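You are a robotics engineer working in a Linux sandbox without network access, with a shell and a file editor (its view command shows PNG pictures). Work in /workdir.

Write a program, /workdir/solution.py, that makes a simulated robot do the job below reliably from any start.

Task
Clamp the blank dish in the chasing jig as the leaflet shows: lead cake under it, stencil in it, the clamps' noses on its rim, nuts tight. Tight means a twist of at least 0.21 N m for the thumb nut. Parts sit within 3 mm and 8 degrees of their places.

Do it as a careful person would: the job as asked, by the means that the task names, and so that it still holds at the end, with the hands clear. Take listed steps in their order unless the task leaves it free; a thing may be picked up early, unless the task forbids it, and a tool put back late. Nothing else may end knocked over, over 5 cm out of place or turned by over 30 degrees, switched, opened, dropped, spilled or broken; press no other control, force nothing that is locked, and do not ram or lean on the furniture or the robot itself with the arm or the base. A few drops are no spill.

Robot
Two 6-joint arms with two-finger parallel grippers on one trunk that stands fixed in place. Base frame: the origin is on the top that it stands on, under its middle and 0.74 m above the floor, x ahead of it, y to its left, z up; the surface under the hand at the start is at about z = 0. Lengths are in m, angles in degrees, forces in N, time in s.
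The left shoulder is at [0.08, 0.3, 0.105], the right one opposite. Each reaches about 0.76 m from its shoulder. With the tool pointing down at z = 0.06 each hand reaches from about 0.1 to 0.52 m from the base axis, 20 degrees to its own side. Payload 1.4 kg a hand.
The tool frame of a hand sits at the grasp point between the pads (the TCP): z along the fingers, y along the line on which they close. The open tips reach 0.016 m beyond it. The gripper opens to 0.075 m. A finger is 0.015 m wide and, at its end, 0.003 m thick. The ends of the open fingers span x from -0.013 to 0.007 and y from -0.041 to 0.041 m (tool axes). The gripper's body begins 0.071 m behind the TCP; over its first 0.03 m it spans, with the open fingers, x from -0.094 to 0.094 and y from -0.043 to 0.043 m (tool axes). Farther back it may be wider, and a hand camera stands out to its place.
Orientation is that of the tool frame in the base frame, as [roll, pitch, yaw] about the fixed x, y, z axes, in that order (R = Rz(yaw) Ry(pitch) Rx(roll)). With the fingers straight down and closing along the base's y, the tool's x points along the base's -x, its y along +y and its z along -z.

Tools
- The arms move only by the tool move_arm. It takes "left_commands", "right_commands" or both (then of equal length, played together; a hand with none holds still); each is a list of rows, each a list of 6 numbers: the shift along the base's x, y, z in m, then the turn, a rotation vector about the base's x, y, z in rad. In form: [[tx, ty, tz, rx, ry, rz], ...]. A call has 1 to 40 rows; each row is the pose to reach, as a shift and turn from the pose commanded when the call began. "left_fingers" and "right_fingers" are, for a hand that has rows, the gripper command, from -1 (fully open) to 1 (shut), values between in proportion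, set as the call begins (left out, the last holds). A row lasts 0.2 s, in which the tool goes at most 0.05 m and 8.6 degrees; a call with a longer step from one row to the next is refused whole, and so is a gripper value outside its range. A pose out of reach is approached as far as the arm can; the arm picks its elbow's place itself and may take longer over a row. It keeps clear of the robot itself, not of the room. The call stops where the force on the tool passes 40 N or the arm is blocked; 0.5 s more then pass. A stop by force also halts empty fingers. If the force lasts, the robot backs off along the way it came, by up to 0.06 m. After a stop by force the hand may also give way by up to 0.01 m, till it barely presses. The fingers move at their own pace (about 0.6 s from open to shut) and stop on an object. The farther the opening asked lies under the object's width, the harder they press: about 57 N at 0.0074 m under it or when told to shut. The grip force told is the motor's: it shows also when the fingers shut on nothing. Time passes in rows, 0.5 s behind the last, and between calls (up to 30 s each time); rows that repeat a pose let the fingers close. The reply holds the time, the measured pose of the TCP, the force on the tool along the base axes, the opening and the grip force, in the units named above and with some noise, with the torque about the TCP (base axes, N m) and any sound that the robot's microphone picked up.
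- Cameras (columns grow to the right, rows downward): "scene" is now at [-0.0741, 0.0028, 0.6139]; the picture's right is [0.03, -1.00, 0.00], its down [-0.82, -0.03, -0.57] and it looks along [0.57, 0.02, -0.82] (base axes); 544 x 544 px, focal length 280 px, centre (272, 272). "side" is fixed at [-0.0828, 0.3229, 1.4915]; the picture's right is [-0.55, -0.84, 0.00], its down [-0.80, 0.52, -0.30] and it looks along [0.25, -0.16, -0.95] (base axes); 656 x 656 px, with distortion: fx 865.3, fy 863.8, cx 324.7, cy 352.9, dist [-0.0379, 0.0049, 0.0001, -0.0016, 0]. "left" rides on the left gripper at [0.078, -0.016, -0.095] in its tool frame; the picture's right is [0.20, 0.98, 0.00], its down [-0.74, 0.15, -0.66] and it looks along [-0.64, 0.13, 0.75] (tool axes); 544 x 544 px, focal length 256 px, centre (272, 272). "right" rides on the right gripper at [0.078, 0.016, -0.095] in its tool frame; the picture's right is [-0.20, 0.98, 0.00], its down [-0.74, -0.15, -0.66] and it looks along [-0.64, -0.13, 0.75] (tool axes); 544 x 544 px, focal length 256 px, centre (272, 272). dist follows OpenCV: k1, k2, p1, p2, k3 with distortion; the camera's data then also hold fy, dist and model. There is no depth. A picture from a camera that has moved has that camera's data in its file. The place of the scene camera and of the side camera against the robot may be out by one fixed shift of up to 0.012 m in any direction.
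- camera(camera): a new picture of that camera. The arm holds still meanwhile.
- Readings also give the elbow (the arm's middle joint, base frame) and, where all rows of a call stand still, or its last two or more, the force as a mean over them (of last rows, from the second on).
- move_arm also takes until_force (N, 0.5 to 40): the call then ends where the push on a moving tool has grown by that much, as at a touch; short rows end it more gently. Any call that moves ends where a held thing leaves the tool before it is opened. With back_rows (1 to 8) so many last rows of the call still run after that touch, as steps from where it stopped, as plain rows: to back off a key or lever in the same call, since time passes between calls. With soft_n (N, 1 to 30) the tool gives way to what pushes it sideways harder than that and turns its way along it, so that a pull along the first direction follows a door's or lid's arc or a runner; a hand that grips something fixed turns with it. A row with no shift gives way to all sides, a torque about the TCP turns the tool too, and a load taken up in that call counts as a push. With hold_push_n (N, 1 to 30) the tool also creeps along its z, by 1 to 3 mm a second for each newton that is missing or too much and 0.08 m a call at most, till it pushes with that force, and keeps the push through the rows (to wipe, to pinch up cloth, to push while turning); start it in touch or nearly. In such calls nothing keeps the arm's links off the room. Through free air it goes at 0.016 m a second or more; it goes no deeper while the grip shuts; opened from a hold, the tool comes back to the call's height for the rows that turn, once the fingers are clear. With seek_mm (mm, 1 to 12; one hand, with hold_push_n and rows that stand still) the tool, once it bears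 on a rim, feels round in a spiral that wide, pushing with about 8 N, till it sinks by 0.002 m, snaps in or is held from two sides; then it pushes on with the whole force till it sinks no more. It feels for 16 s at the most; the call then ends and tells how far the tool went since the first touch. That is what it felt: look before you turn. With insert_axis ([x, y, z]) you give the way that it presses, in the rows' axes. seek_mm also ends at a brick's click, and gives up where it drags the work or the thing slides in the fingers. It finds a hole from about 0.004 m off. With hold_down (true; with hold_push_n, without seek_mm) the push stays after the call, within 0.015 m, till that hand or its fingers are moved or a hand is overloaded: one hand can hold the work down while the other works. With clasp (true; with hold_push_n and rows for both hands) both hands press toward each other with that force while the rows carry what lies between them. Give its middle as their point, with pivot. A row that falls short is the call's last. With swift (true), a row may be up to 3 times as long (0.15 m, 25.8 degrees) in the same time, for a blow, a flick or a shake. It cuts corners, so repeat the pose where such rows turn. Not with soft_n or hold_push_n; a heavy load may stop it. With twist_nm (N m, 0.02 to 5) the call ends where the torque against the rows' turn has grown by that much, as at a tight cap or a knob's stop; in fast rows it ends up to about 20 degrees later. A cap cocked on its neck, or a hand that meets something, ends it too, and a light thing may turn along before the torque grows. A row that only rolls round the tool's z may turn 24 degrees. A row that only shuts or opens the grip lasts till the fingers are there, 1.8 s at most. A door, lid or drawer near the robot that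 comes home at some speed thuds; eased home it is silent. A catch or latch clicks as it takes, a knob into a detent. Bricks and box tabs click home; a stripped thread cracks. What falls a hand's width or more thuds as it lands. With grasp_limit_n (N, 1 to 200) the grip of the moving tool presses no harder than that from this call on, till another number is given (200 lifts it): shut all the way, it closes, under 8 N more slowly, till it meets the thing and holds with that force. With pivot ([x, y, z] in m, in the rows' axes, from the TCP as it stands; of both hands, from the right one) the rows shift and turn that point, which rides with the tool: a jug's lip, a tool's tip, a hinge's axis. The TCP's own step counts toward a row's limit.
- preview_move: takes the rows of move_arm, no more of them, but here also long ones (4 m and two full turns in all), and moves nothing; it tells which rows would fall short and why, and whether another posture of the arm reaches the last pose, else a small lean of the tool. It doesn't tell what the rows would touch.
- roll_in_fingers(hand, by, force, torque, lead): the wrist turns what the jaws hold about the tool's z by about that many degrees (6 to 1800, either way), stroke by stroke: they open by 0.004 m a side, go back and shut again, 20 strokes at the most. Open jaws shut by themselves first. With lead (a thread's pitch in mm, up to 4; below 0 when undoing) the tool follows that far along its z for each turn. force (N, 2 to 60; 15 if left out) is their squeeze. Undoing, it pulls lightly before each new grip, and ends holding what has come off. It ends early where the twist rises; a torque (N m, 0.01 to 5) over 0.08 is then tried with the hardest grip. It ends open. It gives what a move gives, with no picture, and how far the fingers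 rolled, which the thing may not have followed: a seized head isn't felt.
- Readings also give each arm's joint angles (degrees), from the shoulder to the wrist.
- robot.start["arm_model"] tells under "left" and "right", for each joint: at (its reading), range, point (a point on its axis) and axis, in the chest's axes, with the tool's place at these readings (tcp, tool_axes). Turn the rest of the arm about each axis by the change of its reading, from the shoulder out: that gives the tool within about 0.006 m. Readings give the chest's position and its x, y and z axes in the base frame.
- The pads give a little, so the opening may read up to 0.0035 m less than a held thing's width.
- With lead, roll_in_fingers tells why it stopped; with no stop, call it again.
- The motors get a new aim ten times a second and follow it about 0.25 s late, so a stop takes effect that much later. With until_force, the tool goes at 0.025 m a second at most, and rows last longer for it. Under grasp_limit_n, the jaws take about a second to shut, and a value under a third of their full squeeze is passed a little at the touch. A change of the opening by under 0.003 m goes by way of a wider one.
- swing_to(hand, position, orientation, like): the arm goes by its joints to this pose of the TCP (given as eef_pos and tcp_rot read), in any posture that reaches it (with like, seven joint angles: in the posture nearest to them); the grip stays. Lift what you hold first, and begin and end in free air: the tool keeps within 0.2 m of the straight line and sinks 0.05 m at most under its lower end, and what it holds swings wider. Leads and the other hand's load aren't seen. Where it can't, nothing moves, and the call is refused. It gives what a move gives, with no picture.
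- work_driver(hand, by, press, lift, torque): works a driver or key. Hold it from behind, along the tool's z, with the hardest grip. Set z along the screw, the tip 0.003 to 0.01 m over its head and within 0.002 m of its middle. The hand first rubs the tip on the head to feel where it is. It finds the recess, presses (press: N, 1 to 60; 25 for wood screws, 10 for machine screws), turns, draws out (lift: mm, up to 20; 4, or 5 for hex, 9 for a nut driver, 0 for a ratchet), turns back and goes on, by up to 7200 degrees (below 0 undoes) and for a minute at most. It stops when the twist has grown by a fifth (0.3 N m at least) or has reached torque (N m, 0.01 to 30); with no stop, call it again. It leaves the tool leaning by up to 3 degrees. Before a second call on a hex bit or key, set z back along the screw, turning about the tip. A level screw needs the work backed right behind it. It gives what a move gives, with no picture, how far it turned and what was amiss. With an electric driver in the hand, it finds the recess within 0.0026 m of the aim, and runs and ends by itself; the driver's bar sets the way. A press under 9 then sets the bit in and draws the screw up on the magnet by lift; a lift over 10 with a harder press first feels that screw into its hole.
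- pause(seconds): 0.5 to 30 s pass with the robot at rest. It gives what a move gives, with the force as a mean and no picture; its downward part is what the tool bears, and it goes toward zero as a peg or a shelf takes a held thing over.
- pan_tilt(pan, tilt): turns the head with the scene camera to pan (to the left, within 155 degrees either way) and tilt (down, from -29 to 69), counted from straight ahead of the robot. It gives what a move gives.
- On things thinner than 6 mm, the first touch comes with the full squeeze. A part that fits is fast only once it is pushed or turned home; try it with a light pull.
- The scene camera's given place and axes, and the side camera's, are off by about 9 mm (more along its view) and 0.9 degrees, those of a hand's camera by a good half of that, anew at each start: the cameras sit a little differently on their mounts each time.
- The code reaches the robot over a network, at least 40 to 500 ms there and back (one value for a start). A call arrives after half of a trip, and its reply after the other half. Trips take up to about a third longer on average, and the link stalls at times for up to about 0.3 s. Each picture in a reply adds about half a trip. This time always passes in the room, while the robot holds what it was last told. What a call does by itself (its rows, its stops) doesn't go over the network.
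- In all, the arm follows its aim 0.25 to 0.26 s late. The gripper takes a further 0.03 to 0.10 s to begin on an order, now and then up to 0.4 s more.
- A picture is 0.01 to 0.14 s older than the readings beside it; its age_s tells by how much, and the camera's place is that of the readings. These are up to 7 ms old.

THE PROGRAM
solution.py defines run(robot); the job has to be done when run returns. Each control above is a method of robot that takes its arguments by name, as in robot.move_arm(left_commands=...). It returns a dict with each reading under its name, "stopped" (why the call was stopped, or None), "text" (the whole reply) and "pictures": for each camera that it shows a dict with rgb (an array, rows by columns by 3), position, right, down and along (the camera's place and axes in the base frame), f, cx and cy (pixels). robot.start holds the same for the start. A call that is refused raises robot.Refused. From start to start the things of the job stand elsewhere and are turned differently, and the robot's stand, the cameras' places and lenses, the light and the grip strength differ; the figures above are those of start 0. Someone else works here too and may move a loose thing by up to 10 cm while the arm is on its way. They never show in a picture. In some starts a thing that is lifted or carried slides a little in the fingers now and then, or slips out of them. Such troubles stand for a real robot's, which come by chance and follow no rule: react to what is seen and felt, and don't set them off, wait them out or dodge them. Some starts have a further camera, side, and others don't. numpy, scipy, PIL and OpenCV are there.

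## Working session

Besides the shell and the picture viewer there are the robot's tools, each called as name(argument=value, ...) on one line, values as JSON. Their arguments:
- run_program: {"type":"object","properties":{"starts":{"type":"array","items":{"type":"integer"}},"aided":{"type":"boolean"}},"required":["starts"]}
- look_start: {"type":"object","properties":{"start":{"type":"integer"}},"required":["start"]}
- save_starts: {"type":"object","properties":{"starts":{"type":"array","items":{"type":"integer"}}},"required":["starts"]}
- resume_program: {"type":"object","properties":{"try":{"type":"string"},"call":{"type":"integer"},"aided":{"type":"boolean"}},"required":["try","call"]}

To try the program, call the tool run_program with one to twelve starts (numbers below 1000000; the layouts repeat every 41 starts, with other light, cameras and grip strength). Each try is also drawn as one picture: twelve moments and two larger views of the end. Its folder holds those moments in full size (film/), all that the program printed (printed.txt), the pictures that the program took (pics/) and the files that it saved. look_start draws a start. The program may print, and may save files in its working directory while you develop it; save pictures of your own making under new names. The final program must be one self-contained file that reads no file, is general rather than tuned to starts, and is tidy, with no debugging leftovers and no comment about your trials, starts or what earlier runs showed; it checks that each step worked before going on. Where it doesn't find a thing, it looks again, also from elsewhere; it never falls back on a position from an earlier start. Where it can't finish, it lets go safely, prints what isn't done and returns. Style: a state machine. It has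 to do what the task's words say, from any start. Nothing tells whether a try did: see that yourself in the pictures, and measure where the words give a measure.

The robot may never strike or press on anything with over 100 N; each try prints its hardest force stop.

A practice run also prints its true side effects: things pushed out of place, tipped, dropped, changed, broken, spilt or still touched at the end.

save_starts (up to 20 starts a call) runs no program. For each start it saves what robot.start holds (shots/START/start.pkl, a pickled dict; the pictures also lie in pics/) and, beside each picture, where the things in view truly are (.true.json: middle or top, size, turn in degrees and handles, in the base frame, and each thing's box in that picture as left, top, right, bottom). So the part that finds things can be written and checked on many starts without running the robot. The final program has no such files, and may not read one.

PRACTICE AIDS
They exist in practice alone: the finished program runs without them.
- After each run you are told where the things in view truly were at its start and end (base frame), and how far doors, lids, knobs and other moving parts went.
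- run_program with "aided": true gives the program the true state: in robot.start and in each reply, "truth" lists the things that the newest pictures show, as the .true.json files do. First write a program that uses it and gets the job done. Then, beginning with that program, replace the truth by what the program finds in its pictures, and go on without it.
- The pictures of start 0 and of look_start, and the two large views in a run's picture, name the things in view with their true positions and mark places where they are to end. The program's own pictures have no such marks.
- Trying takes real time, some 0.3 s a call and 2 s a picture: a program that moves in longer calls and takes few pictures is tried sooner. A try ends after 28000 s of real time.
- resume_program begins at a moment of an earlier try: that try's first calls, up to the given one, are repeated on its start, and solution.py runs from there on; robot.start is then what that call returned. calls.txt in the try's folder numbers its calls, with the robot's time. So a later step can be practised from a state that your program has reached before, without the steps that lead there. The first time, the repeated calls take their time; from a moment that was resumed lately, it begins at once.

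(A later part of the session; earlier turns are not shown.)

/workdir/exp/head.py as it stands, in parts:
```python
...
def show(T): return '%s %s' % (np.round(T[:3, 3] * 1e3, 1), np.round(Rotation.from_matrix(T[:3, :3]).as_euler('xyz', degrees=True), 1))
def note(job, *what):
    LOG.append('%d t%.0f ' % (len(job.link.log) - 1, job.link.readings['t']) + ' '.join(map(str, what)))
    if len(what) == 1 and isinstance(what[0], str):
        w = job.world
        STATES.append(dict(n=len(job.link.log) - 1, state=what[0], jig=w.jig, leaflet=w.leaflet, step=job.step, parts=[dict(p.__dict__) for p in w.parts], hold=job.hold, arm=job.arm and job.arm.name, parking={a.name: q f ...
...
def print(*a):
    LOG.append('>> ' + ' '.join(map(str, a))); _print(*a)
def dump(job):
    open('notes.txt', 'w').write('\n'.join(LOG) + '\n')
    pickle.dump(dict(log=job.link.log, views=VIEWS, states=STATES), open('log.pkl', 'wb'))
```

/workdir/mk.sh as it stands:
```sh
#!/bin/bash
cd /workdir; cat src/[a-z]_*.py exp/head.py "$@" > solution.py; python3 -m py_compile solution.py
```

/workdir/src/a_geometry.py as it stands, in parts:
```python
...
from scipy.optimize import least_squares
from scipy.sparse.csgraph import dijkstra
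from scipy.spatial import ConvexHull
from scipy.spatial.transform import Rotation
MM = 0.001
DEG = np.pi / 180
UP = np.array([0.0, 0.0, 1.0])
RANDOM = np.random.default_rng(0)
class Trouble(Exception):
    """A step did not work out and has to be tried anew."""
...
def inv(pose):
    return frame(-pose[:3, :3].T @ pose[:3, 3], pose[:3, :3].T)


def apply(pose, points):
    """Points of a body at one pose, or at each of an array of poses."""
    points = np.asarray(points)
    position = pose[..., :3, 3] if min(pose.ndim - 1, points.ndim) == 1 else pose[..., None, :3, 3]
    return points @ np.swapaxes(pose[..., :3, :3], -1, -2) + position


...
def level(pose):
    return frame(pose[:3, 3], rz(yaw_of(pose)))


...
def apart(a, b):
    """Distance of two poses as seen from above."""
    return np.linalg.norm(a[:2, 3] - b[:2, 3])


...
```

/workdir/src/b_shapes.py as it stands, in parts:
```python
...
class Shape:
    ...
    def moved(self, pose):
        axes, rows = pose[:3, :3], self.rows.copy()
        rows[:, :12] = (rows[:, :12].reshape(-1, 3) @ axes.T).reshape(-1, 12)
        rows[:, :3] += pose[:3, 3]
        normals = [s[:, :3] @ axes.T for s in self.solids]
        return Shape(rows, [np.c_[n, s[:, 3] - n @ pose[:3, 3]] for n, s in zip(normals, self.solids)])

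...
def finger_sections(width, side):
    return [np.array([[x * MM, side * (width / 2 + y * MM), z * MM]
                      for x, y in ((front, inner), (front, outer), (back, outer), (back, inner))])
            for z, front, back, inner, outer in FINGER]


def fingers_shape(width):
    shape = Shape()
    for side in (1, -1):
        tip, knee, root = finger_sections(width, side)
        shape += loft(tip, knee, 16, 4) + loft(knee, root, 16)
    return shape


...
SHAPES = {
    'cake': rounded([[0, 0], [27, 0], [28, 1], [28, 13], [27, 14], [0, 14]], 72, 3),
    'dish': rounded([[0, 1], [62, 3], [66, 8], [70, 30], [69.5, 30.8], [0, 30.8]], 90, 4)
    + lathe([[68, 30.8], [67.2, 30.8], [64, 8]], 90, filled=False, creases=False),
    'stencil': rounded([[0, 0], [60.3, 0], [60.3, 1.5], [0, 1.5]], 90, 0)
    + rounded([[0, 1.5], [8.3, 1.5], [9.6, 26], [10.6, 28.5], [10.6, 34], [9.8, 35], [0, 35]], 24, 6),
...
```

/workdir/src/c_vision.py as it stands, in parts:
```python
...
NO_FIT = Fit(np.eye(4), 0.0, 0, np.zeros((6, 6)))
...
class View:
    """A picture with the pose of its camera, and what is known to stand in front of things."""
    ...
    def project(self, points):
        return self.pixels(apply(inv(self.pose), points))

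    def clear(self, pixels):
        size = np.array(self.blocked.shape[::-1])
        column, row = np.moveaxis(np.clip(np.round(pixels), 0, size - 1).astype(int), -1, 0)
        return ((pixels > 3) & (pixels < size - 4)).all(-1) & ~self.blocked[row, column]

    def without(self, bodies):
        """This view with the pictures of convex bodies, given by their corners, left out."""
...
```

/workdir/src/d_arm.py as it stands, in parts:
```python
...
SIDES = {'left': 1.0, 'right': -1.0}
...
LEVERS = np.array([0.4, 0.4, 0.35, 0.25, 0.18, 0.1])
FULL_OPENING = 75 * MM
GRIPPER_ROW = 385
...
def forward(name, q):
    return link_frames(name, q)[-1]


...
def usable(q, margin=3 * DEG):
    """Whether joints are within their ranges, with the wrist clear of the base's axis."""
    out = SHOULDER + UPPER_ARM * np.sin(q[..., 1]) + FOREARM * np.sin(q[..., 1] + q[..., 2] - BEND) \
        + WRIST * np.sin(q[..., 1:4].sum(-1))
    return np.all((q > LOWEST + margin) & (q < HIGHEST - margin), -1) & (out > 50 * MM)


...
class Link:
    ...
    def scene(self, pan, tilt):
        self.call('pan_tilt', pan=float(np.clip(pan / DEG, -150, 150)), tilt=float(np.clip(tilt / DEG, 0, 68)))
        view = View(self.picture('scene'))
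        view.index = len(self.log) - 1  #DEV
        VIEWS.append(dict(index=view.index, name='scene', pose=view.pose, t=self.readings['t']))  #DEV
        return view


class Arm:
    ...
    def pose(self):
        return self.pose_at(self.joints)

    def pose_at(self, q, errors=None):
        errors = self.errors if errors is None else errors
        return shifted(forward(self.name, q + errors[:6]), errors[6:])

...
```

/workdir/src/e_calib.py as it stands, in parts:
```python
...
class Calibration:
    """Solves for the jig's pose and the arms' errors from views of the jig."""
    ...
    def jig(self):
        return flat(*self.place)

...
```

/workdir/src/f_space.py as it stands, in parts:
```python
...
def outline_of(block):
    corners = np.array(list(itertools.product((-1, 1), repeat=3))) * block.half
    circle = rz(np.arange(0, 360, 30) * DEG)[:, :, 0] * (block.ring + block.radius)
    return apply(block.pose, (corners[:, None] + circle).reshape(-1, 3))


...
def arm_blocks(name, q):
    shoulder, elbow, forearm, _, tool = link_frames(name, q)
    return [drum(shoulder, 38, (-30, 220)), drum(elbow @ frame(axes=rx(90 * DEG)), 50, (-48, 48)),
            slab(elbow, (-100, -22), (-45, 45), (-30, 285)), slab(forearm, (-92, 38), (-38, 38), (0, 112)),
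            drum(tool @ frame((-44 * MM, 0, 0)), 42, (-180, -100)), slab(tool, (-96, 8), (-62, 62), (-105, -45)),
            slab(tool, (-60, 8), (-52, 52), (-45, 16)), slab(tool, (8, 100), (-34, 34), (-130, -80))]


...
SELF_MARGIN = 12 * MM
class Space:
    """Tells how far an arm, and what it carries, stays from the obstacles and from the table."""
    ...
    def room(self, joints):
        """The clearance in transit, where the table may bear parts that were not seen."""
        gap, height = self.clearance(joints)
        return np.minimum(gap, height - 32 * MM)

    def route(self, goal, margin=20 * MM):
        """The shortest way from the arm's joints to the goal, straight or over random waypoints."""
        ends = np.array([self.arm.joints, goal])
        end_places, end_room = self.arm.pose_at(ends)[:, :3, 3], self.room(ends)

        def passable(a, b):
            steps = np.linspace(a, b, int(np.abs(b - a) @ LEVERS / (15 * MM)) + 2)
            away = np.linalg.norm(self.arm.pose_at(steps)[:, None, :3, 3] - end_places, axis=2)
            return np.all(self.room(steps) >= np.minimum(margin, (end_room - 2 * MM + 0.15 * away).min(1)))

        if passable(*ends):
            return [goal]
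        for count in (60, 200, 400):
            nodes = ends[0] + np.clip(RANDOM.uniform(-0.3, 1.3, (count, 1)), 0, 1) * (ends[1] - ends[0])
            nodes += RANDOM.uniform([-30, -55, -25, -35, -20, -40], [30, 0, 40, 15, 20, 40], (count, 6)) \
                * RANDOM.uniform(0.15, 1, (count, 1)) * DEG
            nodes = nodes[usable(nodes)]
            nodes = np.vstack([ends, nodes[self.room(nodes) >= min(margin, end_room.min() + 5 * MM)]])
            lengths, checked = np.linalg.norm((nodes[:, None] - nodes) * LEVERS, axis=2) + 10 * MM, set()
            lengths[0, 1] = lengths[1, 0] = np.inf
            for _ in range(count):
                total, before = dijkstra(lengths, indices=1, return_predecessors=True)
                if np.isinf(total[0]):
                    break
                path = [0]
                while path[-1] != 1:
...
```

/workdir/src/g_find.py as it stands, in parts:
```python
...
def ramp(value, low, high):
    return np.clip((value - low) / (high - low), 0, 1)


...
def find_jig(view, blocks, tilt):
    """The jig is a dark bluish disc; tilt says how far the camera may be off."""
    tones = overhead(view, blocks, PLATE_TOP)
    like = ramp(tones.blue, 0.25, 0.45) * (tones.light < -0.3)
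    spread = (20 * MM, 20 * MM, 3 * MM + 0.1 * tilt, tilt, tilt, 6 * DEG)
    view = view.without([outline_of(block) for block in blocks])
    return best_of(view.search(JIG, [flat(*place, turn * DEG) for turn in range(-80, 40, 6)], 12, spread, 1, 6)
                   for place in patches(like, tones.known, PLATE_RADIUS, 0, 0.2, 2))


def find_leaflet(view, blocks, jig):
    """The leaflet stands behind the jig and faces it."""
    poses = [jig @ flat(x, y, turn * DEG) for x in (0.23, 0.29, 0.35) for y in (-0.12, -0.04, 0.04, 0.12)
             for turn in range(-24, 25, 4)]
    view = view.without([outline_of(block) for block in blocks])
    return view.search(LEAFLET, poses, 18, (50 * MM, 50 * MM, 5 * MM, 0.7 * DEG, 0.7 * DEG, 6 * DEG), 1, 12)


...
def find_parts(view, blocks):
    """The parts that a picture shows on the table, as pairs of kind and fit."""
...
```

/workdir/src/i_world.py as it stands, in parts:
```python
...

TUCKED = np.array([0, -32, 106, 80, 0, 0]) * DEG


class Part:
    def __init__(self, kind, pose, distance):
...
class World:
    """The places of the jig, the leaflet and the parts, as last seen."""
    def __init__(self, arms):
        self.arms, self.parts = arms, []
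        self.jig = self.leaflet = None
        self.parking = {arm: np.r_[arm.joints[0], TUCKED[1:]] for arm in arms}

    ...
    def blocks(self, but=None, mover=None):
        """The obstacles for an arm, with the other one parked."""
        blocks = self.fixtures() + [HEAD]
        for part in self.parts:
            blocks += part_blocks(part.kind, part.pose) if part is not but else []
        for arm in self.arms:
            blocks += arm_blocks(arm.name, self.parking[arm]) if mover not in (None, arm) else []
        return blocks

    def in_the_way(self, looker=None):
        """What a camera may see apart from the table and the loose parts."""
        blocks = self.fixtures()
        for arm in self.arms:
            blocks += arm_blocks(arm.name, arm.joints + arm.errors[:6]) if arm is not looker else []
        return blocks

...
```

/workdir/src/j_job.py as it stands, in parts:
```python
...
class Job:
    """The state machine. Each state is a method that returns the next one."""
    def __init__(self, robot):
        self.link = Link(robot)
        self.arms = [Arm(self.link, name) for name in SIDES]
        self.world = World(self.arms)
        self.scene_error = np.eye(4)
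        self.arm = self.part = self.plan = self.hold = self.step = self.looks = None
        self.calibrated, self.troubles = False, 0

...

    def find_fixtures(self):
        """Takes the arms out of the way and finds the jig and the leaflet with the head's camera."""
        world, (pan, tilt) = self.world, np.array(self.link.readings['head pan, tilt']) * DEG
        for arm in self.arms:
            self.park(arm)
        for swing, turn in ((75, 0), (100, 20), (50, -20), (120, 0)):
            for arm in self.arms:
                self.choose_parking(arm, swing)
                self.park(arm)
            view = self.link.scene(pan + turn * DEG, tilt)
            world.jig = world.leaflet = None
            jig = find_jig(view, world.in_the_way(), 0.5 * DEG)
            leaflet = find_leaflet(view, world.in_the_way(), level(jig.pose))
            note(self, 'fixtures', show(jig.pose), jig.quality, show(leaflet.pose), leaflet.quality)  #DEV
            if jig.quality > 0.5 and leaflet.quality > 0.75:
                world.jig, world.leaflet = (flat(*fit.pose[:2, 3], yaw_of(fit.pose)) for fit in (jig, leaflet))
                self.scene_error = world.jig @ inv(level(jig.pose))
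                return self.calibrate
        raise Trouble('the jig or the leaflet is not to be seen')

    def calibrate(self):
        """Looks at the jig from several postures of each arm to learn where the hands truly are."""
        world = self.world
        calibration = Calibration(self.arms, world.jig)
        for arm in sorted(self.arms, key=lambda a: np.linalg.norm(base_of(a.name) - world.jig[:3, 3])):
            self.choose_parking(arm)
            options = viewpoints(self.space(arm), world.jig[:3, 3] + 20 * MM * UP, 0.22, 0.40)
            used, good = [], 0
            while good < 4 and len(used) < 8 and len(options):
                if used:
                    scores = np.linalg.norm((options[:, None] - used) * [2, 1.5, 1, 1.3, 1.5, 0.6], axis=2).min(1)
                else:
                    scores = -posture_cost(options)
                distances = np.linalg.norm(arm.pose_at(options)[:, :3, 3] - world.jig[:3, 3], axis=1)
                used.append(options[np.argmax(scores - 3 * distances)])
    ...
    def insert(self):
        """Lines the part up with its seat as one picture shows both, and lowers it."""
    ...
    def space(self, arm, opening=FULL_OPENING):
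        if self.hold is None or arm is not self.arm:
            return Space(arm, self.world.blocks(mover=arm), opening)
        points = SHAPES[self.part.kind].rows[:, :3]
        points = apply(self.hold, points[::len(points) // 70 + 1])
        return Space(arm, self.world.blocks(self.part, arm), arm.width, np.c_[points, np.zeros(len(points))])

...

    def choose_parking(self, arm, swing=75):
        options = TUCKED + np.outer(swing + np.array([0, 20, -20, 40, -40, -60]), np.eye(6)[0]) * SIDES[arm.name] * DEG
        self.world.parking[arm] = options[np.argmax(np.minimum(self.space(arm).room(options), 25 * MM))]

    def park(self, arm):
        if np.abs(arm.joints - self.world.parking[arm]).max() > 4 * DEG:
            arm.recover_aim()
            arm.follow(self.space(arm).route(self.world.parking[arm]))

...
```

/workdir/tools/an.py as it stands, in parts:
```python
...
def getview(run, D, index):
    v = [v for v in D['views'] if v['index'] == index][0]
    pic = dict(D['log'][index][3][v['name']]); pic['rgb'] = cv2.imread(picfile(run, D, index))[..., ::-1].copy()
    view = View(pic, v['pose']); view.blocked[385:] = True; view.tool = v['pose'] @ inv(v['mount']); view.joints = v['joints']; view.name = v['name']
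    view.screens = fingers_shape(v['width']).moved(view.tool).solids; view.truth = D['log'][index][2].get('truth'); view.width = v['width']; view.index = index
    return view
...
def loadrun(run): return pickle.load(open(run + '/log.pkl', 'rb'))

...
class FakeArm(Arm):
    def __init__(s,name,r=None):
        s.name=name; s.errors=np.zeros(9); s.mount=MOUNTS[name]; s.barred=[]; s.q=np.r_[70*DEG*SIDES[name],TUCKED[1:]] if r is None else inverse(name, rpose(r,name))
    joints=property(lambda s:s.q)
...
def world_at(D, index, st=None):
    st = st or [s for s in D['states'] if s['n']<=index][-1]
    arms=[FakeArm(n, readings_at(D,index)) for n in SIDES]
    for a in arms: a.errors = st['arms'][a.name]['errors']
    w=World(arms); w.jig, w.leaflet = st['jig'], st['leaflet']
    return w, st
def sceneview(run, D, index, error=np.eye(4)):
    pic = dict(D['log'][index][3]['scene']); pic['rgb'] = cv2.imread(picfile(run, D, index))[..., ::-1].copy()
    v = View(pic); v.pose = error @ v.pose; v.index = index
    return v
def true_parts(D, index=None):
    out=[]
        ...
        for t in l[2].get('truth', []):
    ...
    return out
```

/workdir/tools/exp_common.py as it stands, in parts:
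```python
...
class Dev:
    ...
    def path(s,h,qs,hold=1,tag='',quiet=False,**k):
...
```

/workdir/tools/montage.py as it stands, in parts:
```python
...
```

```bash
cd /workdir && cat > /tmp/ed.py <<'E'
def sub(f, a, b, n=1):
    f = '/workdir/src/' + f
    s = open(f).read(); assert s.count(a) >= 1, (f, a); open(f, 'w').write(s.replace(a, b) if n == 0 else s.replace(a, b, n))
def span(f, a, b, new):
    f = '/workdir/src/' + f
    s = open(f).read(); i = s.index(a); j = s.index(b, i) if b else len(s); open(f, 'w').write(s[:i] + new + s[j:])
E
cp /tmp/ed.py tools/ed.py; python3 - <<'E'
import sys; sys.path.insert(0,'tools')
from ed import *
sub('g_find.py', "like = ramp(tones.blue, 0.25, 0.45) * (tones.light < -0.3)", "like = ramp(tones.blue, 0.1, 0.24) * ramp(-tones.light, 0.1, 0.35)")
sub('g_find.py', "PLATE_RADIUS, 0, 0.2, 2))", "PLATE_RADIUS, 0, 0.15, 3))")
sub('i_world.py', "TUCKED = np.array([0, -32, 106, 80, 0, 0]) * DEG\n\n\n", "")
sub('d_arm.py', "FULL_OPENING = 75", "TUCKED, AT_EASE = np.array([[-32, 106, 80, 0, 0], [10, 75, 85, 0, 0]]) * DEG\nFULL_OPENING = 75")
sub('i_world.py', "self.parking = {arm: np.r_[arm.joints[0], TUCKED[1:]] for arm in arms}", "self.parking = {arm: arm.joints for arm in arms}")
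sub('i_world.py', """            blocks += arm_blocks(arm.name, self.parking[arm]) if mover not in (None, arm) else []""",
"""            if mover not in (None, arm):
                blocks += [block._replace(radius=block.radius + SELF_MARGIN, half=block.half + SELF_MARGIN * UP)
                           for block in arm_blocks(arm.name, self.parking[arm])]""")
sub('f_space.py', "            nodes = nodes[usable(nodes)]\n", "            nodes = np.vstack([nodes[usable(nodes)]] + [np.r_[end[0], TUCKED] for end in ends])\n")
span('j_job.py', '    def find_fixtures', '            world.jig = world.leaflet = None', '''    def find_fixtures(self):
        """Finds the jig and the leaflet with the head's camera, moving the arms aside if they hide them."""
        world = self.world
        for postures, pan in (((), 0), (((0, TUCKED), (120, TUCKED), (120, AT_EASE)), 0), ((), 25), ((), -25),
                              (((120, TUCKED), (50, TUCKED)), 0)):
            for (swing, posture), arm in itertools.product(postures, self.arms):
                world.parking[arm] = np.r_[swing * SIDES[arm.name] * DEG, posture]
                self.park(arm)
            view = self.link.scene(self.gaze[0] + pan * DEG, self.gaze[1])
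''')
sub('j_job.py', "        self.scene_error = np.eye(4)\n", "        self.gaze, self.scene_error = np.array(robot.start['head pan, tilt']) * DEG, np.eye(4)\n")
sub('j_job.py', "self.arm = self.part = self.plan = self.hold = self.step = self.looks = None", "self.arm = self.part = self.plan = self.hold = self.target = self.step = self.looks = None")
sub('j_job.py', """            leaflet = find_leaflet(view, world.in_the_way(), level(jig.pose))
""", """            leaflet = find_leaflet(view, world.in_the_way(), level(jig.pose)) if jig.quality > 0.55 else NO_FIT
""")
sub('j_job.py', "if jig.quality > 0.5 and leaflet.quality > 0.75:", "if leaflet.quality > 0.85 and leaflet.count > 75:")
sub('j_job.py', "show(leaflet.pose), leaflet.quality)", "show(leaflet.pose), leaflet.quality, jig.count, leaflet.count)")
sub('j_job.py', """        calibration = Calibration(self.arms, world.jig)
""", """        calibration = Calibration(self.arms, world.jig)
        self.stand_aside(AT_EASE, 120)
""")
sub('j_job.py', "            self.choose_parking(arm)\n", "")
span('j_job.py', '    def choose_parking', '    def park(', '''    def stand_aside(self, posture, swing):
        """Parks both arms as near to that posture and swing as the room allows."""
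        for arm in self.arms:
            options = np.array([np.r_[(swing + extra) * SIDES[arm.name] * DEG, joints]
                                for joints in (posture, TUCKED) for extra in (0, 15, -15, -30, -50, -70)])
            self.world.parking[arm] = options[np.argmax(np.minimum(self.space(arm).room(options), 30 * MM))]
            self.park(arm)

''')
E
sed -i 's/TUCKED\[1:\]/TUCKED/' tools/an.py; sed -i 's/np.r_\[70\*DEG\*SIDES\[name\],TUCKED\[1:\]\]/np.r_[120*DEG*SIDES[name],AT_EASE]/' tools/t15.py
cat > exp/survey.py <<'E'


def run(robot):
    job = Job(robot)
    try:
        state = job.find_fixtures
        while state != job.choose:
            note(job, state.__name__)
            state = state()
        note(job, 'survey')
        for posture, swing in ((TUCKED, 75), (AT_EASE, 120)):
            job.stand_aside(posture, swing)
            for pan in (-50, 0, 50):
                job.link.scene(pan * DEG, 60 * DEG)
        note(job, 'end')
    except Trouble as e:
        print('trouble', e)
    finally:
        dump(job)
E
./mk.sh exp/survey.py; cat > /tmp/a.py <<'E'
import sys, time, collections; sys.path.insert(0,'tools')
from an import *
L=pickle.load(open('v/layouts.pkl','rb'))
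for s in range(int(sys.argv[1]),31,2):
    st=pickle.load(open(f'shots/{s}/start.pkl','rb')); v=View(st['pictures']['scene'])
    w=World([FakeArm(n,st) for n in SIDES]); b=w.in_the_way()
    j=find_jig(v,b,0.5*DEG); l=find_leaflet(v,b,level(j.pose)) if j.quality>0.4 else NO_FIT
    t=L[s]['leaf']['centre']
    print(s,'%.2f %d err %.0f | %.2f %d err %.0f'%(j.quality,j.count,apart(j.pose,L[s]['J'])/MM,l.quality,l.count,np.linalg.norm(l.pose[:2,3]-t[:2])/MM),end=' ;; ',flush=True)
E
export OMP_NUM_THREADS=1 OPENBLAS_NUM_THREADS=1; (python3 /tmp/a.py 0 >/tmp/p1.txt & python3 /tmp/a.py 1 > /tmp/p2.txt; wait); cat /tmp/p1.txt /tmp/p2.txt
```

```text
0 0.73 583 err 17 | 1.00 120 err 15 ;; 2 0.84 620 err 1 | 0.98 120 err 654 ;; 4 0.77 635 err 1 | 0.99 71 err 10 ;; 6 0.85 629 err 0 | 1.00 76 err 21 ;; 8 0.73 376 err 9 | 1.00 104 err 7 ;; 10 0.77 388 err 1 | 1.00 43 err 11 ;; 12 0.78 319 err 2 | 0.97 27 err 61 ;; 14 0.75 570 err 3 | 1.00 95 err 8 ;; 16 0.83 580 err 0 | 1.00 120 err 21 ;; 18 0.71 631 err 12 | 0.98 120 err 19 ;; 20 0.78 512 err 0 | 1.00 120 err 17 ;; 22 0.83 333 err 2 | 1.00 60 err 24 ;; 24 0.83 567 err 1 | 1.00 94 err 13 ;; 26 0.70 628 err 0 | 1.00 88 err 5 ;; 28 0.79 334 err 1 | 1.00 63 err 15 ;; 30 0.84 443 err 1 | 1.00 91 err 27 ;; 1 0.86 620 err 0 | 1.00 103 err 14 ;; 3 0.82 231 err 21 | 1.00 88 err 15 ;; 5 0.82 623 err 0 | 1.00 120 err 16 ;; 7 0.78 332 err 7 | 1.00 58 err 13 ;; 9 0.68 608 err 24 | 1.00 87 err 18 ;; 11 0.79 518 err 0 | 1.00 90 err 26 ;; 13 0.75 628 err 1 | 1.00 77 err 5 ;; 15 0.87 553 err 1 | 1.00 116 err 16 ;; 17 0.78 632 err 0 | 1.00 71 err 10 ;; 19 0.85 633 err 0 | 0.99 65 err 31 ;; 21 0.81 628 err 0 | 1.00 88 err 11 ;; 23 0.81 622 err 1 | 1.00 108 err 11 ;; 25 0.86 654 err 1 | 1.00 100 err 13 ;; 27 0.73 629 err 0 | 1.00 77 err 10 ;; 29 0.72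 654 err 15 | 1.00 85 err 3 ;; 
```

```bash
cd /workdir && sed -i 's/leaflet.count > 75/leaflet.count > 55/' src/j_job.py && ./mk.sh exp/survey.py
```

```text
(no output)
```

run_program(starts=[3,7,12,13,15,17,19,20,21,28], aided=true)

```text
start 3: the program ran to its end; ended at 121 s after 39 calls; force stops 0; side effects: none; picture: runs/017_start3/film.png
truly, at the start (base frame, m): lead cake middle [0.363, 0.231, 0.007], turned -157.0 degrees; blank dish middle [0.177, 0.169, 0.016], turned 179.0 degrees; scale stencil middle [0.223, 0.335, 0.018], turned 2.0 degrees; strap clamp middle [0.408, -0.199, 0.006], turned 155.0 degrees; strap clamp middle [0.12, -0.209, 0.006], turned -163.0 degrees; strap clamp middle [0.263, -0.124, 0.006], turned 116.0 degrees; thumb nut middle [0.517, -0.443, 0.008], turned 67.0 degrees; thumb nut middle [0.475, -0.357, 0.008], turned -158.0 degrees; thumb nut middle [0.378, -0.334, 0.008], turned -63.0 degrees; jig leaflet middle [0.616, 0.118, 0.133], turned -74.0 degrees
truly, at the end (base frame, m): lead cake middle [0.363, 0.231, 0.007], turned -157.0 degrees; blank dish middle [0.177, 0.169, 0.016], turned 179.0 degrees; scale stencil middle [0.223, 0.335, 0.018], turned 2.0 degrees; strap clamp middle [0.408, -0.199, 0.006], turned 155.0 degrees; strap clamp middle [0.12, -0.209, 0.006], turned -163.0 degrees; strap clamp middle [0.263, -0.124, 0.006], turned 116.0 degrees; thumb nut middle [0.517, -0.443, 0.008], turned 67.0 degrees; thumb nut middle [0.475, -0.357, 0.008], turned -158.0 degrees; thumb nut middle [0.378, -0.334, 0.008], turned -63.0 degrees

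start 7: the program ran to its end; ended at 77 s after 24 calls; force stops 0; side effects: none; picture: runs/017_start7/film.png
truly, at the start (base frame, m): lead cake middle [0.435, 0.574, 0.007], turned -108.0 degrees; blank dish middle [0.177, 0.487, 0.016], turned -29.0 degrees; scale stencil middle [0.283, 0.806, 0.018], turned -72.0 degrees; strap clamp middle [0.301, -0.027, 0.006], turned 127.0 degrees; strap clamp middle [0.39, -0.106, 0.006], turned 56.0 degrees; strap clamp middle [0.398, 0.153, 0.006], turned 63.0 degrees; thumb nut middle [0.137, 0.059, 0.008], turned 11.0 degrees; thumb nut middle [0.166, 0.279, 0.008], turned 176.0 degrees; thumb nut middle [0.18, 0.208, 0.008], turned -179.0 degrees; jig leaflet middle [0.615, 0.291, 0.133], turned -102.0 degrees
truly, at the end (base frame, m): lead cake middle [0.435, 0.574, 0.007], turned -108.0 degrees; blank dish middle [0.177, 0.487, 0.016], turned -29.0 degrees; scale stencil middle [0.283, 0.806, 0.018], turned -72.0 degrees; strap clamp middle [0.301, -0.027, 0.006], turned 127.0 degrees; strap clamp middle [0.39, -0.106, 0.006], turned 56.0 degrees; strap clamp middle [0.398, 0.153, 0.006], turned 63.0 degrees; thumb nut middle [0.137, 0.059, 0.008], turned 11.0 degrees; thumb nut middle [0.166, 0.279, 0.008], turned 176.0 degrees; thumb nut middle [0.18, 0.208, 0.008], turned -179.0 degrees; jig leaflet middle [0.615, 0.291, 0.133], turned -102.0 degrees
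trouble the left arm stopped: out of reach

start 12: the program ran to its end; ended at 120 s after 46 calls; force stops 0; side effects: none; picture: runs/017_start12/film.png
truly, at the start (base frame, m): lead cake middle [0.084, 0.494, 0.007], turned 171.0 degrees; blank dish middle [0.339, 0.575, 0.016], turned -2.0 degrees; scale stencil middle [0.183, 0.73, 0.018], turned -88.0 degrees; strap clamp middle [0.218, 0.162, 0.006], turned 102.0 degrees; strap clamp middle [0.448, 0.129, 0.006], turned -92.0 degrees; strap clamp middle [0.295, 0.025, 0.006], turned -47.0 degrees; thumb nut middle [0.314, -0.067, 0.008], turned -8.0 degrees; thumb nut middle [0.341, 0.151, 0.008], turned 11.0 degrees; thumb nut middle [0.15, 0.114, 0.008], turned 159.0 degrees; jig leaflet middle [0.573, 0.45, 0.133], turned -83.0 degrees
truly, at the end (base frame, m): lead cake middle [0.084, 0.494, 0.007], turned 171.0 degrees; blank dish middle [0.339, 0.575, 0.016], turned -2.0 degrees; scale stencil middle [0.183, 0.73, 0.018], turned -88.0 degrees; strap clamp middle [0.218, 0.162, 0.006], turned 102.0 degrees; strap clamp middle [0.448, 0.129, 0.006], turned -92.0 degrees; strap clamp middle [0.295, 0.025, 0.006], turned -47.0 degrees; thumb nut middle [0.314, -0.067, 0.008], turned -8.0 degrees; thumb nut middle [0.341, 0.151, 0.008], turned 11.0 degrees; thumb nut middle [0.15, 0.114, 0.008], turned 159.0 degrees

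start 13: the program ran to its end; ended at 121 s after 38 calls; force stops 0; side effects: none; picture: runs/017_start13/film.png
truly, at the start (base frame, m): lead cake middle [0.123, 0.681, 0.007], turned -146.0 degrees; blank dish middle [0.154, 0.456, 0.016], turned 97.0 degrees; scale stencil middle [0.319, 0.532, 0.018], turned -10.0 degrees; strap clamp middle [0.179, -0.194, 0.006], turned 23.0 degrees; strap clamp middle [0.106, 0.059, 0.006], turned -93.0 degrees; strap clamp middle [0.26, -0.025, 0.006], turned 108.0 degrees; thumb nut middle [0.157, -0.079, 0.008], turned -61.0 degrees; thumb nut middle [0.428, -0.17, 0.008], turned 1.0 degrees; thumb nut middle [0.338, -0.066, 0.008], turned 58.0 degrees; jig leaflet middle [0.558, 0.176, 0.133], turned -88.0 degrees
truly, at the end (base frame, m): lead cake middle [0.123, 0.681, 0.007], turned -146.0 degrees; blank dish middle [0.154, 0.456, 0.016], turned 97.0 degrees; scale stencil middle [0.319, 0.532, 0.018], turned -10.0 degrees; strap clamp middle [0.179, -0.194, 0.006], turned 23.0 degrees; strap clamp middle [0.106, 0.059, 0.006], turned -93.0 degrees; strap clamp middle [0.26, -0.025, 0.006], turned 108.0 degrees; thumb nut middle [0.157, -0.079, 0.008], turned -61.0 degrees; thumb nut middle [0.428, -0.17, 0.008], turned 1.0 degrees; thumb nut middle [0.338, -0.066, 0.008], turned 58.0 degrees

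start 15: the program ran to its end; ended at 48 s after 13 calls; force stops 0; side effects: none; picture: runs/017_start15/film.png
truly, at the start (base frame, m): lead cake middle [0.558, 0.612, 0.007], turned -132.0 degrees; blank dish middle [0.462, 0.492, 0.016], turned -29.0 degrees; scale stencil middle [0.767, 0.321, 0.018], turned -87.0 degrees; strap clamp middle [0.251, 0.081, 0.006], turned 0.0 degrees; strap clamp middle [0.377, 0.039, 0.006], turned -47.0 degrees; strap clamp middle [-0.021, 0.107, 0.006], turned 93.0 degrees; thumb nut middle [0.172, -0.035, 0.008], turned -73.0 degrees; thumb nut middle [0.138, 0.244, 0.008], turned 164.0 degrees; thumb nut middle [0.341, 0.009, 0.008], turned 162.0 degrees; jig leaflet middle [0.535, -0.052, 0.133], turned -140.0 degrees
truly, at the end (base frame, m): lead cake middle [0.558, 0.612, 0.007], turned -132.0 degrees; blank dish middle [0.462, 0.492, 0.016], turned -29.0 degrees; scale stencil middle [0.767, 0.321, 0.018], turned -87.0 degrees; strap clamp middle [0.251, 0.081, 0.006], turned 0.0 degrees; strap clamp middle [0.377, 0.039, 0.006], turned -47.0 degrees; strap clamp middle [-0.021, 0.107, 0.006], turned 93.0 degrees; thumb nut middle [0.172, -0.035, 0.008], turned -73.0 degrees; thumb nut middle [0.138, 0.244, 0.008], turned 164.0 degrees; thumb nut middle [0.341, 0.009, 0.008], turned 162.0 degrees; green star die middle [-0.47, -0.548, 0.025], turned -133.0 degrees
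trouble the right arm finds no free way

start 17: the program ran to its end; ended at 110 s after 39 calls; force stops 0; side effects: none; picture: runs/017_start17/film.png
truly, at the start (base frame, m): lead cake middle [0.125, 0.626, 0.007], turned 90.0 degrees; blank dish middle [0.285, 0.412, 0.016], turned 169.0 degrees; scale stencil middle [0.267, 0.629, 0.018], turned 167.0 degrees; strap clamp middle [0.27, -0.09, 0.006], turned 180.0 degrees; strap clamp middle [0.088, 0.133, 0.006], turned 115.0 degrees; strap clamp middle [0.337, -0.142, 0.006], turned 11.0 degrees; thumb nut middle [0.161, 0.084, 0.008], turned -145.0 degrees; thumb nut middle [0.151, -0.235, 0.008], turned -8.0 degrees; thumb nut middle [0.349, -0.221, 0.008], turned 81.0 degrees; jig leaflet middle [0.599, 0.224, 0.133], turned -94.0 degrees
truly, at the end (base frame, m): lead cake middle [0.125, 0.626, 0.007], turned 90.0 degrees; blank dish middle [0.285, 0.412, 0.016], turned 169.0 degrees; scale stencil middle [0.267, 0.629, 0.018], turned 167.0 degrees; strap clamp middle [0.27, -0.09, 0.006], turned 180.0 degrees; strap clamp middle [0.088, 0.133, 0.006], turned 115.0 degrees; strap clamp middle [0.337, -0.142, 0.006], turned 11.0 degrees; thumb nut middle [0.161, 0.084, 0.008], turned -145.0 degrees; thumb nut middle [0.151, -0.235, 0.008], turned -8.0 degrees; thumb nut middle [0.349, -0.221, 0.008], turned 81.0 degrees

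start 19: the program ran to its end; ended at 120 s after 39 calls; force stops 0; side effects: none; picture: runs/017_start19/film.png
truly, at the start (base frame, m): lead cake middle [0.242, 0.209, 0.007], turned 124.0 degrees; blank dish middle [0.189, 0.071, 0.016], turned -176.0 degrees; scale stencil middle [0.457, 0.075, 0.018], turned 59.0 degrees; strap clamp middle [0.319, -0.383, 0.006], turned 71.0 degrees; strap clamp middle [0.541, -0.573, 0.006], turned 97.0 degrees; strap clamp middle [0.375, -0.424, 0.006], turned -88.0 degrees; thumb nut middle [0.167, -0.069, 0.008], turned 149.0 degrees; thumb nut middle [0.133, -0.368, 0.008], turned -68.0 degrees; thumb nut middle [0.454, -0.384, 0.008], turned -172.0 degrees; jig leaflet middle [0.625, -0.251, 0.133], turned -92.0 degrees
truly, at the end (base frame, m): lead cake middle [0.242, 0.209, 0.007], turned 124.0 degrees; blank dish middle [0.189, 0.071, 0.016], turned -176.0 degrees; scale stencil middle [0.457, 0.075, 0.018], turned 59.0 degrees; strap clamp middle [0.319, -0.383, 0.006], turned 71.0 degrees; strap clamp middle [0.541, -0.573, 0.006], turned 97.0 degrees; strap clamp middle [0.375, -0.424, 0.006], turned -88.0 degrees; thumb nut middle [0.167, -0.069, 0.008], turned 149.0 degrees; thumb nut middle [0.133, -0.368, 0.008], turned -68.0 degrees; thumb nut middle [0.454, -0.384, 0.008], turned -172.0 degrees

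start 20: the program ran to its end; ended at 9 s after 3 calls; force stops 0; side effects: none; picture: runs/017_start20/film.png
truly, at the start (base frame, m): lead cake middle [0.485, 0.589, 0.007], turned 134.0 degrees; blank dish middle [0.396, 0.429, 0.016], turned -20.0 degrees; scale stencil middle [0.751, 0.47, 0.018], turned 6.0 degrees; strap clamp middle [0.231, 0.168, 0.006], turned -40.0 degrees; strap clamp middle [0.156, 0.121, 0.006], turned -145.0 degrees; strap clamp middle [0.179, 0.331, 0.006], turned -152.0 degrees; thumb nut middle [0.2, -0.087, 0.008], turned -62.0 degrees; thumb nut middle [0.352, -0.091, 0.008], turned 165.0 degrees; thumb nut middle [0.167, -0.206, 0.008], turned -105.0 degrees; jig leaflet middle [0.657, 0.059, 0.133], turned -146.0 degrees
truly, at the end (base frame, m): lead cake middle [0.485, 0.589, 0.007], turned 134.0 degrees; blank dish middle [0.396, 0.429, 0.016], turned -20.0 degrees; scale stencil middle [0.751, 0.47, 0.018], turned 6.0 degrees; strap clamp middle [0.231, 0.168, 0.006], turned -40.0 degrees; strap clamp middle [0.156, 0.121, 0.006], turned -145.0 degrees; strap clamp middle [0.179, 0.331, 0.006], turned -152.0 degrees; thumb nut middle [0.2, -0.087, 0.008], turned -62.0 degrees; thumb nut middle [0.352, -0.091, 0.008], turned 165.0 degrees; thumb nut middle [0.167, -0.206, 0.008], turned -105.0 degrees; jig leaflet middle [0.657, 0.059, 0.133], turned -146.0 degrees
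trouble the right arm finds no free way

start 21: the program ran to its end; ended at 117 s after 40 calls; force stops 0; side effects: none; picture: runs/017_start21/film.png
truly, at the start (base frame, m): lead cake middle [0.355, 0.509, 0.007], turned -73.0 degrees; blank dish middle [0.207, 0.34, 0.016], turned -15.0 degrees; scale stencil middle [0.586, 0.497, 0.018], turned 13.0 degrees; strap clamp middle [0.131, -0.182, 0.006], turned -141.0 degrees; strap clamp middle [0.364, -0.259, 0.006], turned -15.0 degrees; strap clamp middle [0.542, -0.177, 0.006], turned 102.0 degrees; thumb nut middle [0.199, 0.047, 0.008], turned 31.0 degrees; thumb nut middle [0.372, -0.076, 0.008], turned 168.0 degrees; thumb nut middle [0.363, -0.199, 0.008], turned 93.0 degrees; jig leaflet middle [0.606, 0.106, 0.133], turned -98.0 degrees
truly, at the end (base frame, m): lead cake middle [0.355, 0.509, 0.007], turned -73.0 degrees; blank dish middle [0.207, 0.34, 0.016], turned -15.0 degrees; scale stencil middle [0.586, 0.497, 0.018], turned 13.0 degrees; strap clamp middle [0.131, -0.182, 0.006], turned -141.0 degrees; strap clamp middle [0.364, -0.259, 0.006], turned -15.0 degrees; strap clamp middle [0.542, -0.177, 0.006], turned 102.0 degrees; thumb nut middle [0.199, 0.047, 0.008], turned 31.0 degrees; thumb nut middle [0.372, -0.076, 0.008], turned 168.0 degrees; thumb nut middle [0.363, -0.199, 0.008], turned 93.0 degrees

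start 28: the program ran to its end; ended at 121 s after 39 calls; force stops 0; side effects: none; picture: runs/017_start28/film.png
truly, at the start (base frame, m): lead cake middle [0.27, 0.737, 0.007], turned -107.0 degrees; blank dish middle [0.137, 0.474, 0.016], turned 84.0 degrees; scale stencil middle [0.439, 0.61, 0.018], turned -101.0 degrees; strap clamp middle [0.355, 0.114, 0.006], turned -55.0 degrees; strap clamp middle [0.134, 0.217, 0.006], turned -106.0 degrees; strap clamp middle [0.101, 0.057, 0.006], turned 178.0 degrees; thumb nut middle [0.291, 0.031, 0.008], turned 109.0 degrees; thumb nut middle [0.404, -0.121, 0.008], turned 67.0 degrees; thumb nut middle [0.448, 0.129, 0.008], turned 120.0 degrees; jig leaflet middle [0.624, 0.264, 0.133], turned -93.0 degrees
truly, at the end (base frame, m): lead cake middle [0.27, 0.737, 0.007], turned -107.0 degrees; blank dish middle [0.137, 0.474, 0.016], turned 84.0 degrees; scale stencil middle [0.439, 0.61, 0.018], turned -101.0 degrees; strap clamp middle [0.355, 0.114, 0.006], turned -55.0 degrees; strap clamp middle [0.134, 0.217, 0.006], turned -106.0 degrees; strap clamp middle [0.101, 0.057, 0.006], turned 178.0 degrees; thumb nut middle [0.291, 0.031, 0.008], turned 109.0 degrees; thumb nut middle [0.404, -0.121, 0.008], turned 67.0 degrees; thumb nut middle [0.448, 0.129, 0.008], turned 120.0 degrees
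```

```bash
cd /workdir && for s in 7 15 20; do echo "== $s"; cut -c1-170 runs/017_start$s/notes.txt | tail -5; done; python3 - <<'E'
import pickle
D=pickle.load(open('runs/017_start7/log.pkl','rb'))
for k in (-3,-2): print([l for l in D['log'][k][2]['text'].split('\n') if 'reach' in l or 'joint an' in l])
E
cat > /tmp/a.py <<'E'
import sys; sys.path.insert(0,'tools')
from an import *
D=loadrun('runs/017_start20'); w,st=world_at(D,len(D['log'])-1)
a=w.arms[1]; w.parking[w.arms[0]]=w.arms[0].joints
sp=Space(a,w.blocks(mover=a),0.075)
print(a.joints/DEG, sp.room(a.joints[None]))
for sw in (0,-15,-30,-45,-60,-75,-90,-120):
    q=np.array([np.r_[sw*DEG,p] for p in (TUCKED,AT_EASE,np.array([-45,112,85,0,0])*DEG,np.array([-40,110,75,0,0])*DEG)]); print(sw, sp.room(q)/MM, (inv(w.jig)@forward('right',q))[:,0,3]/MM, usable(q))
print(forward('right',q)[:,:3,3])
E
python3 /tmp/a.py
```

```text
== 7
22 t73 view 22 [81. 38. 54. 60. 31. 35.] [335.9 329.3  -0. ] [-0.4  0.2  0.4] 0.74 585
22 t73 right [-0.69  0.7   0.79  2.6  -1.27  0.74] [12.84 -0.89 -0.14] [ 2.1  2.4 -4.1] [-0.1 -0.   0.1] 0.8871995806694031
22 t73 jig [335.7 329.9   0. ] [0.  0.  0.4] ['[ 0.5 -1.9  0.3] [-0.5 -0.  -0.3]', '[ 0.3 -0.  -0.1] [0.1 0.1 0.1]', '[-0.2  0.5 -0.1] [ 0.   0.1 -0.1]', '[-0.7  0.5 -0. 
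22 t73 survey
>> trouble the left arm stopped: out of reach
== 15
8 t29 view 8 [ 43. -19. 121.  69.  47.  95.] [397.5 209.9  -3.7] [  1.1   0.4 -46.1] 0.78 605
10 t35 view 10 [-72.  -6. 112.  77. -44. -77.] [396.7 209.8  -1.7] [ -0.8   0.6 -45.9] 0.79 552
12 t41 view 12 [ 17.  26.  81.  81.  30. -46.] [395.8 207.8   2.3] [ -0.7  -0.1 -45.4] 0.77 551
12 t41 left [ 0.45  0.27 -0.92  0.1   2.96 -3.08] [-4.53  8.72 -2.36] [ -3.5  -5.6 -11.2] [-0.1 -0.  -0.2] 0.9482558369636536
>> trouble the right arm finds no free way
== 20
0 t0 find_fixtures
2 t1 fixtures [413.  206.   -1.6] [  0.   -0.1 -44.9] 0.7784151434898376 [674.1  55.    3.3] [  0.6   0.1 -55.5] 1.0 512 120
2 t1 calibrate
>> trouble the right arm finds no free way
[]
['left_joint angles: [-97.2, -11.8, 0.0, 91.1, 82.8, 90.2, 0.5]', 'left hand out of reach, approached as far as the arm can: row 6 (row 6: the arm would meet the other arm; short by 0.024 m and 5.0 degrees)', 'right_joint angles: [80.7, 37.8, 0.0, 53.5, 59.5, 120.5, 34.1]']
[11.93 25.19 74.36 81.24 -0.16 11.23] [0.04]
0 [46.09 14.64 32.03 36.82] [223.83 321.75 184.52 221.66] [ True False False  True]
-15 [ 46.09 -40.    32.03  36.82] [249.97 369.8  201.85 247.31] [ True False False  True]
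-30 [ 46.09 -40.02  32.03  36.82] [266.36 399.93 212.73 263.4 ] [ True False False  True]
-45 [ 46.09 -42.    32.03  36.82] [271.9  410.11 216.4  268.83] [ True False False  True]
-60 [ 46.09 -40.    32.03  36.82] [266.2  399.64 212.62 263.24] [ True False False  True]
-75 [ 46.09 -40.    32.03  36.82] [249.66 369.22 201.65 247.  ] [ True False False  True]
-90 [46.09 15.64 32.03 36.82] [223.39 320.94 184.22 221.22] [ True False False  True]
-120 [46.09 67.57 32.03 36.82] [149.4  184.92 135.14 148.61] [ True False False  True]
[[-0.02 -0.44  0.22]
 [-0.09 -0.56  0.2 ]
 [ 0.01 -0.39  0.21]
 [-0.02 -0.44  0.23]]
```

```bash
cd /workdir && python3 - <<'E'
import sys; sys.path.insert(0,'tools')
from ed import *
sub('d_arm.py', "[10, 75, 85, 0, 0]", "[10, 75, 80, 0, 0]")
sub('a_geometry.py', "from scipy.sparse.csgraph import dijkstra\n", "")
span('f_space.py', '    def route(', None, '''    def route(self, goal, margin=20 * MM, count=300):
        """A free way from the arm's joints to the goal, straight or over random waypoints."""
        ends = np.array([self.arm.joints, goal])
        end_places, end_room = self.arm.pose_at(ends)[:, :3, 3], self.room(ends)

        def length(a, b):
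            return np.linalg.norm((a - b) * LEVERS, axis=-1)

        def passable(a, b):
            steps = np.linspace(a, b, int(np.abs(b - a) @ LEVERS / (15 * MM)) + 2)
            away = np.linalg.norm(self.arm.pose_at(steps)[:, None, :3, 3] - end_places, axis=2)
            return np.all(self.room(steps) >= np.minimum(margin, (end_room - 2 * MM + 0.15 * away).min(1)))

        def way_to(node, tree):
            nearest = sorted(tree[1:], key=lambda way: length(way[-1], node))[:2]
            return next((way + [node] for way in tree[:1] + nearest if passable(way[-1], node)), None)

        if passable(*ends):
            return [goal]
        nodes = ends[0] + np.clip(RANDOM.uniform(-0.3, 1.3, (count, 1)), 0, 1) * (ends[1] - ends[0])
        nodes += RANDOM.uniform([-30, -55, -25, -35, -20, -40], [30, 0, 40, 15, 20, 40], (count, 6)) \\
            * RANDOM.uniform(0.15, 1, (count, 1)) * DEG
        nodes = np.vstack([nodes[usable(nodes)]] + [np.r_[end[0], TUCKED] for end in ends])
        nodes = nodes[self.room(nodes) >= min(margin, end_room.min() + 5 * MM)]
        trees = [[[end]] for end in ends]
        for node in nodes[np.argsort(length(nodes, ends[0]) + length(nodes, ends[1]))]:
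            out, back = ways = [way_to(node, tree) for tree in trees]
            if out and back:
                return out[1:] + back[-2::-1]
            for tree, way in zip(trees, ways):
                tree += [way] if way else []
        if margin > 10 * MM:
            return self.route(goal, 10 * MM, 2 * count)
        raise Trouble(f'the {self.arm.name} arm finds no free way')


''')
sub('j_job.py', '''as the room allows."""
        for arm in self.arms:
''', '''as the room allows."""
        for arm in self.arms:
            self.park(arm)
        for arm in self.arms:
''')
E
./mk.sh exp/survey.py; cat >> /tmp/a.py <<'E'
import time
for k in range(4):
    t=time.time(); print(np.array(sp.route(np.r_[-120*DEG,AT_EASE]))/DEG, time.time()-t)
E
python3 /tmp/a.py | tail -12
cat > tools/d1.py <<'E'
# candidate features for the part detector
import sys, time, collections; sys.path.insert(0,'tools')
from an import *
out=[]
for run in sys.argv[2:]:
    D=loadrun(run); parts=true_parts(D)
    st=D['states'][-1]
    if st['state']!='end': continue
    n0=[s for s in D['states'] if s['state']=='survey'][0]['n']
    for v in D['views']:
        if v['name']=='scene':
            if v['index']<n0: continue
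            w,_=world_at(D,v['index'],st); view=sceneview(run,D,v['index'],st['scene_error']); looker=None
        else:
            w,_=world_at(D,v['index'],st); view=getview(run,D,v['index']); looker=[a for a in w.arms if a.name==v['name']][0]
            view.tool=looker.pose_at(v['joints']); view.pose=view.tool@v['mount']
            view.screens = fingers_shape(v['width']).moved(view.tool).solids
            view.fingers = [apply(view.tool, np.vstack(pair)) for side in (1, -1) for pair in itertools.pairwise(finger_sections(v['width'], side))]
        t=time.time()
        found=find_parts(view,w.in_the_way(looker),w.jig)
        mv=view.without([outline_of(b) for b in w.in_the_way(looker)])
        vis=[(k,p) for k,p in parts if mv.clear(mv.project(apply(p,SHAPES[k].rows[:,:3]))).mean()>0.8]
        out.append(dict(run=run,index=v['index'],name=v['name'],found=[(k,f.pose,f.quality,f.count,*getattr(f,'extra',())) for k,f in found],vis=vis,parts=parts,time=time.time()-t,eye=view.pose[:3,3]))
pickle.dump(out,open(sys.argv[1],'wb'))
E
```

```text
 [-100.95  -11.85   90.55   72.9     3.18  -28.43]
 [-120.     10.     75.     80.      0.      0.  ]] 2.5329232215881348
[[   0.38   -0.8    80.58   82.07    6.4     3.4 ]
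 [ -14.61  -12.1    69.17   78.23   -9.82   10.97]
 [ -32.1   -13.74   92.28   81.35   -3.49    5.96]
 [ -68.59  -14.96   74.12   81.12  -13.29   40.97]
 [ -64.3    -6.89   59.81   81.6     1.49  -22.41]
 [-120.     10.     75.     80.      0.      0.  ]] 3.207394599914551
[[   1.55    5.26   69.75   73.04  -14.64   -4.4 ]
 [ -12.29   -7.62   57.11   80.66  -12.74   -1.45]
 [ -59.83  -19.31   75.5    83.32   -2.16  -14.79]
 [-120.     10.     75.     80.      0.      0.  ]] 2.7365522384643555
```

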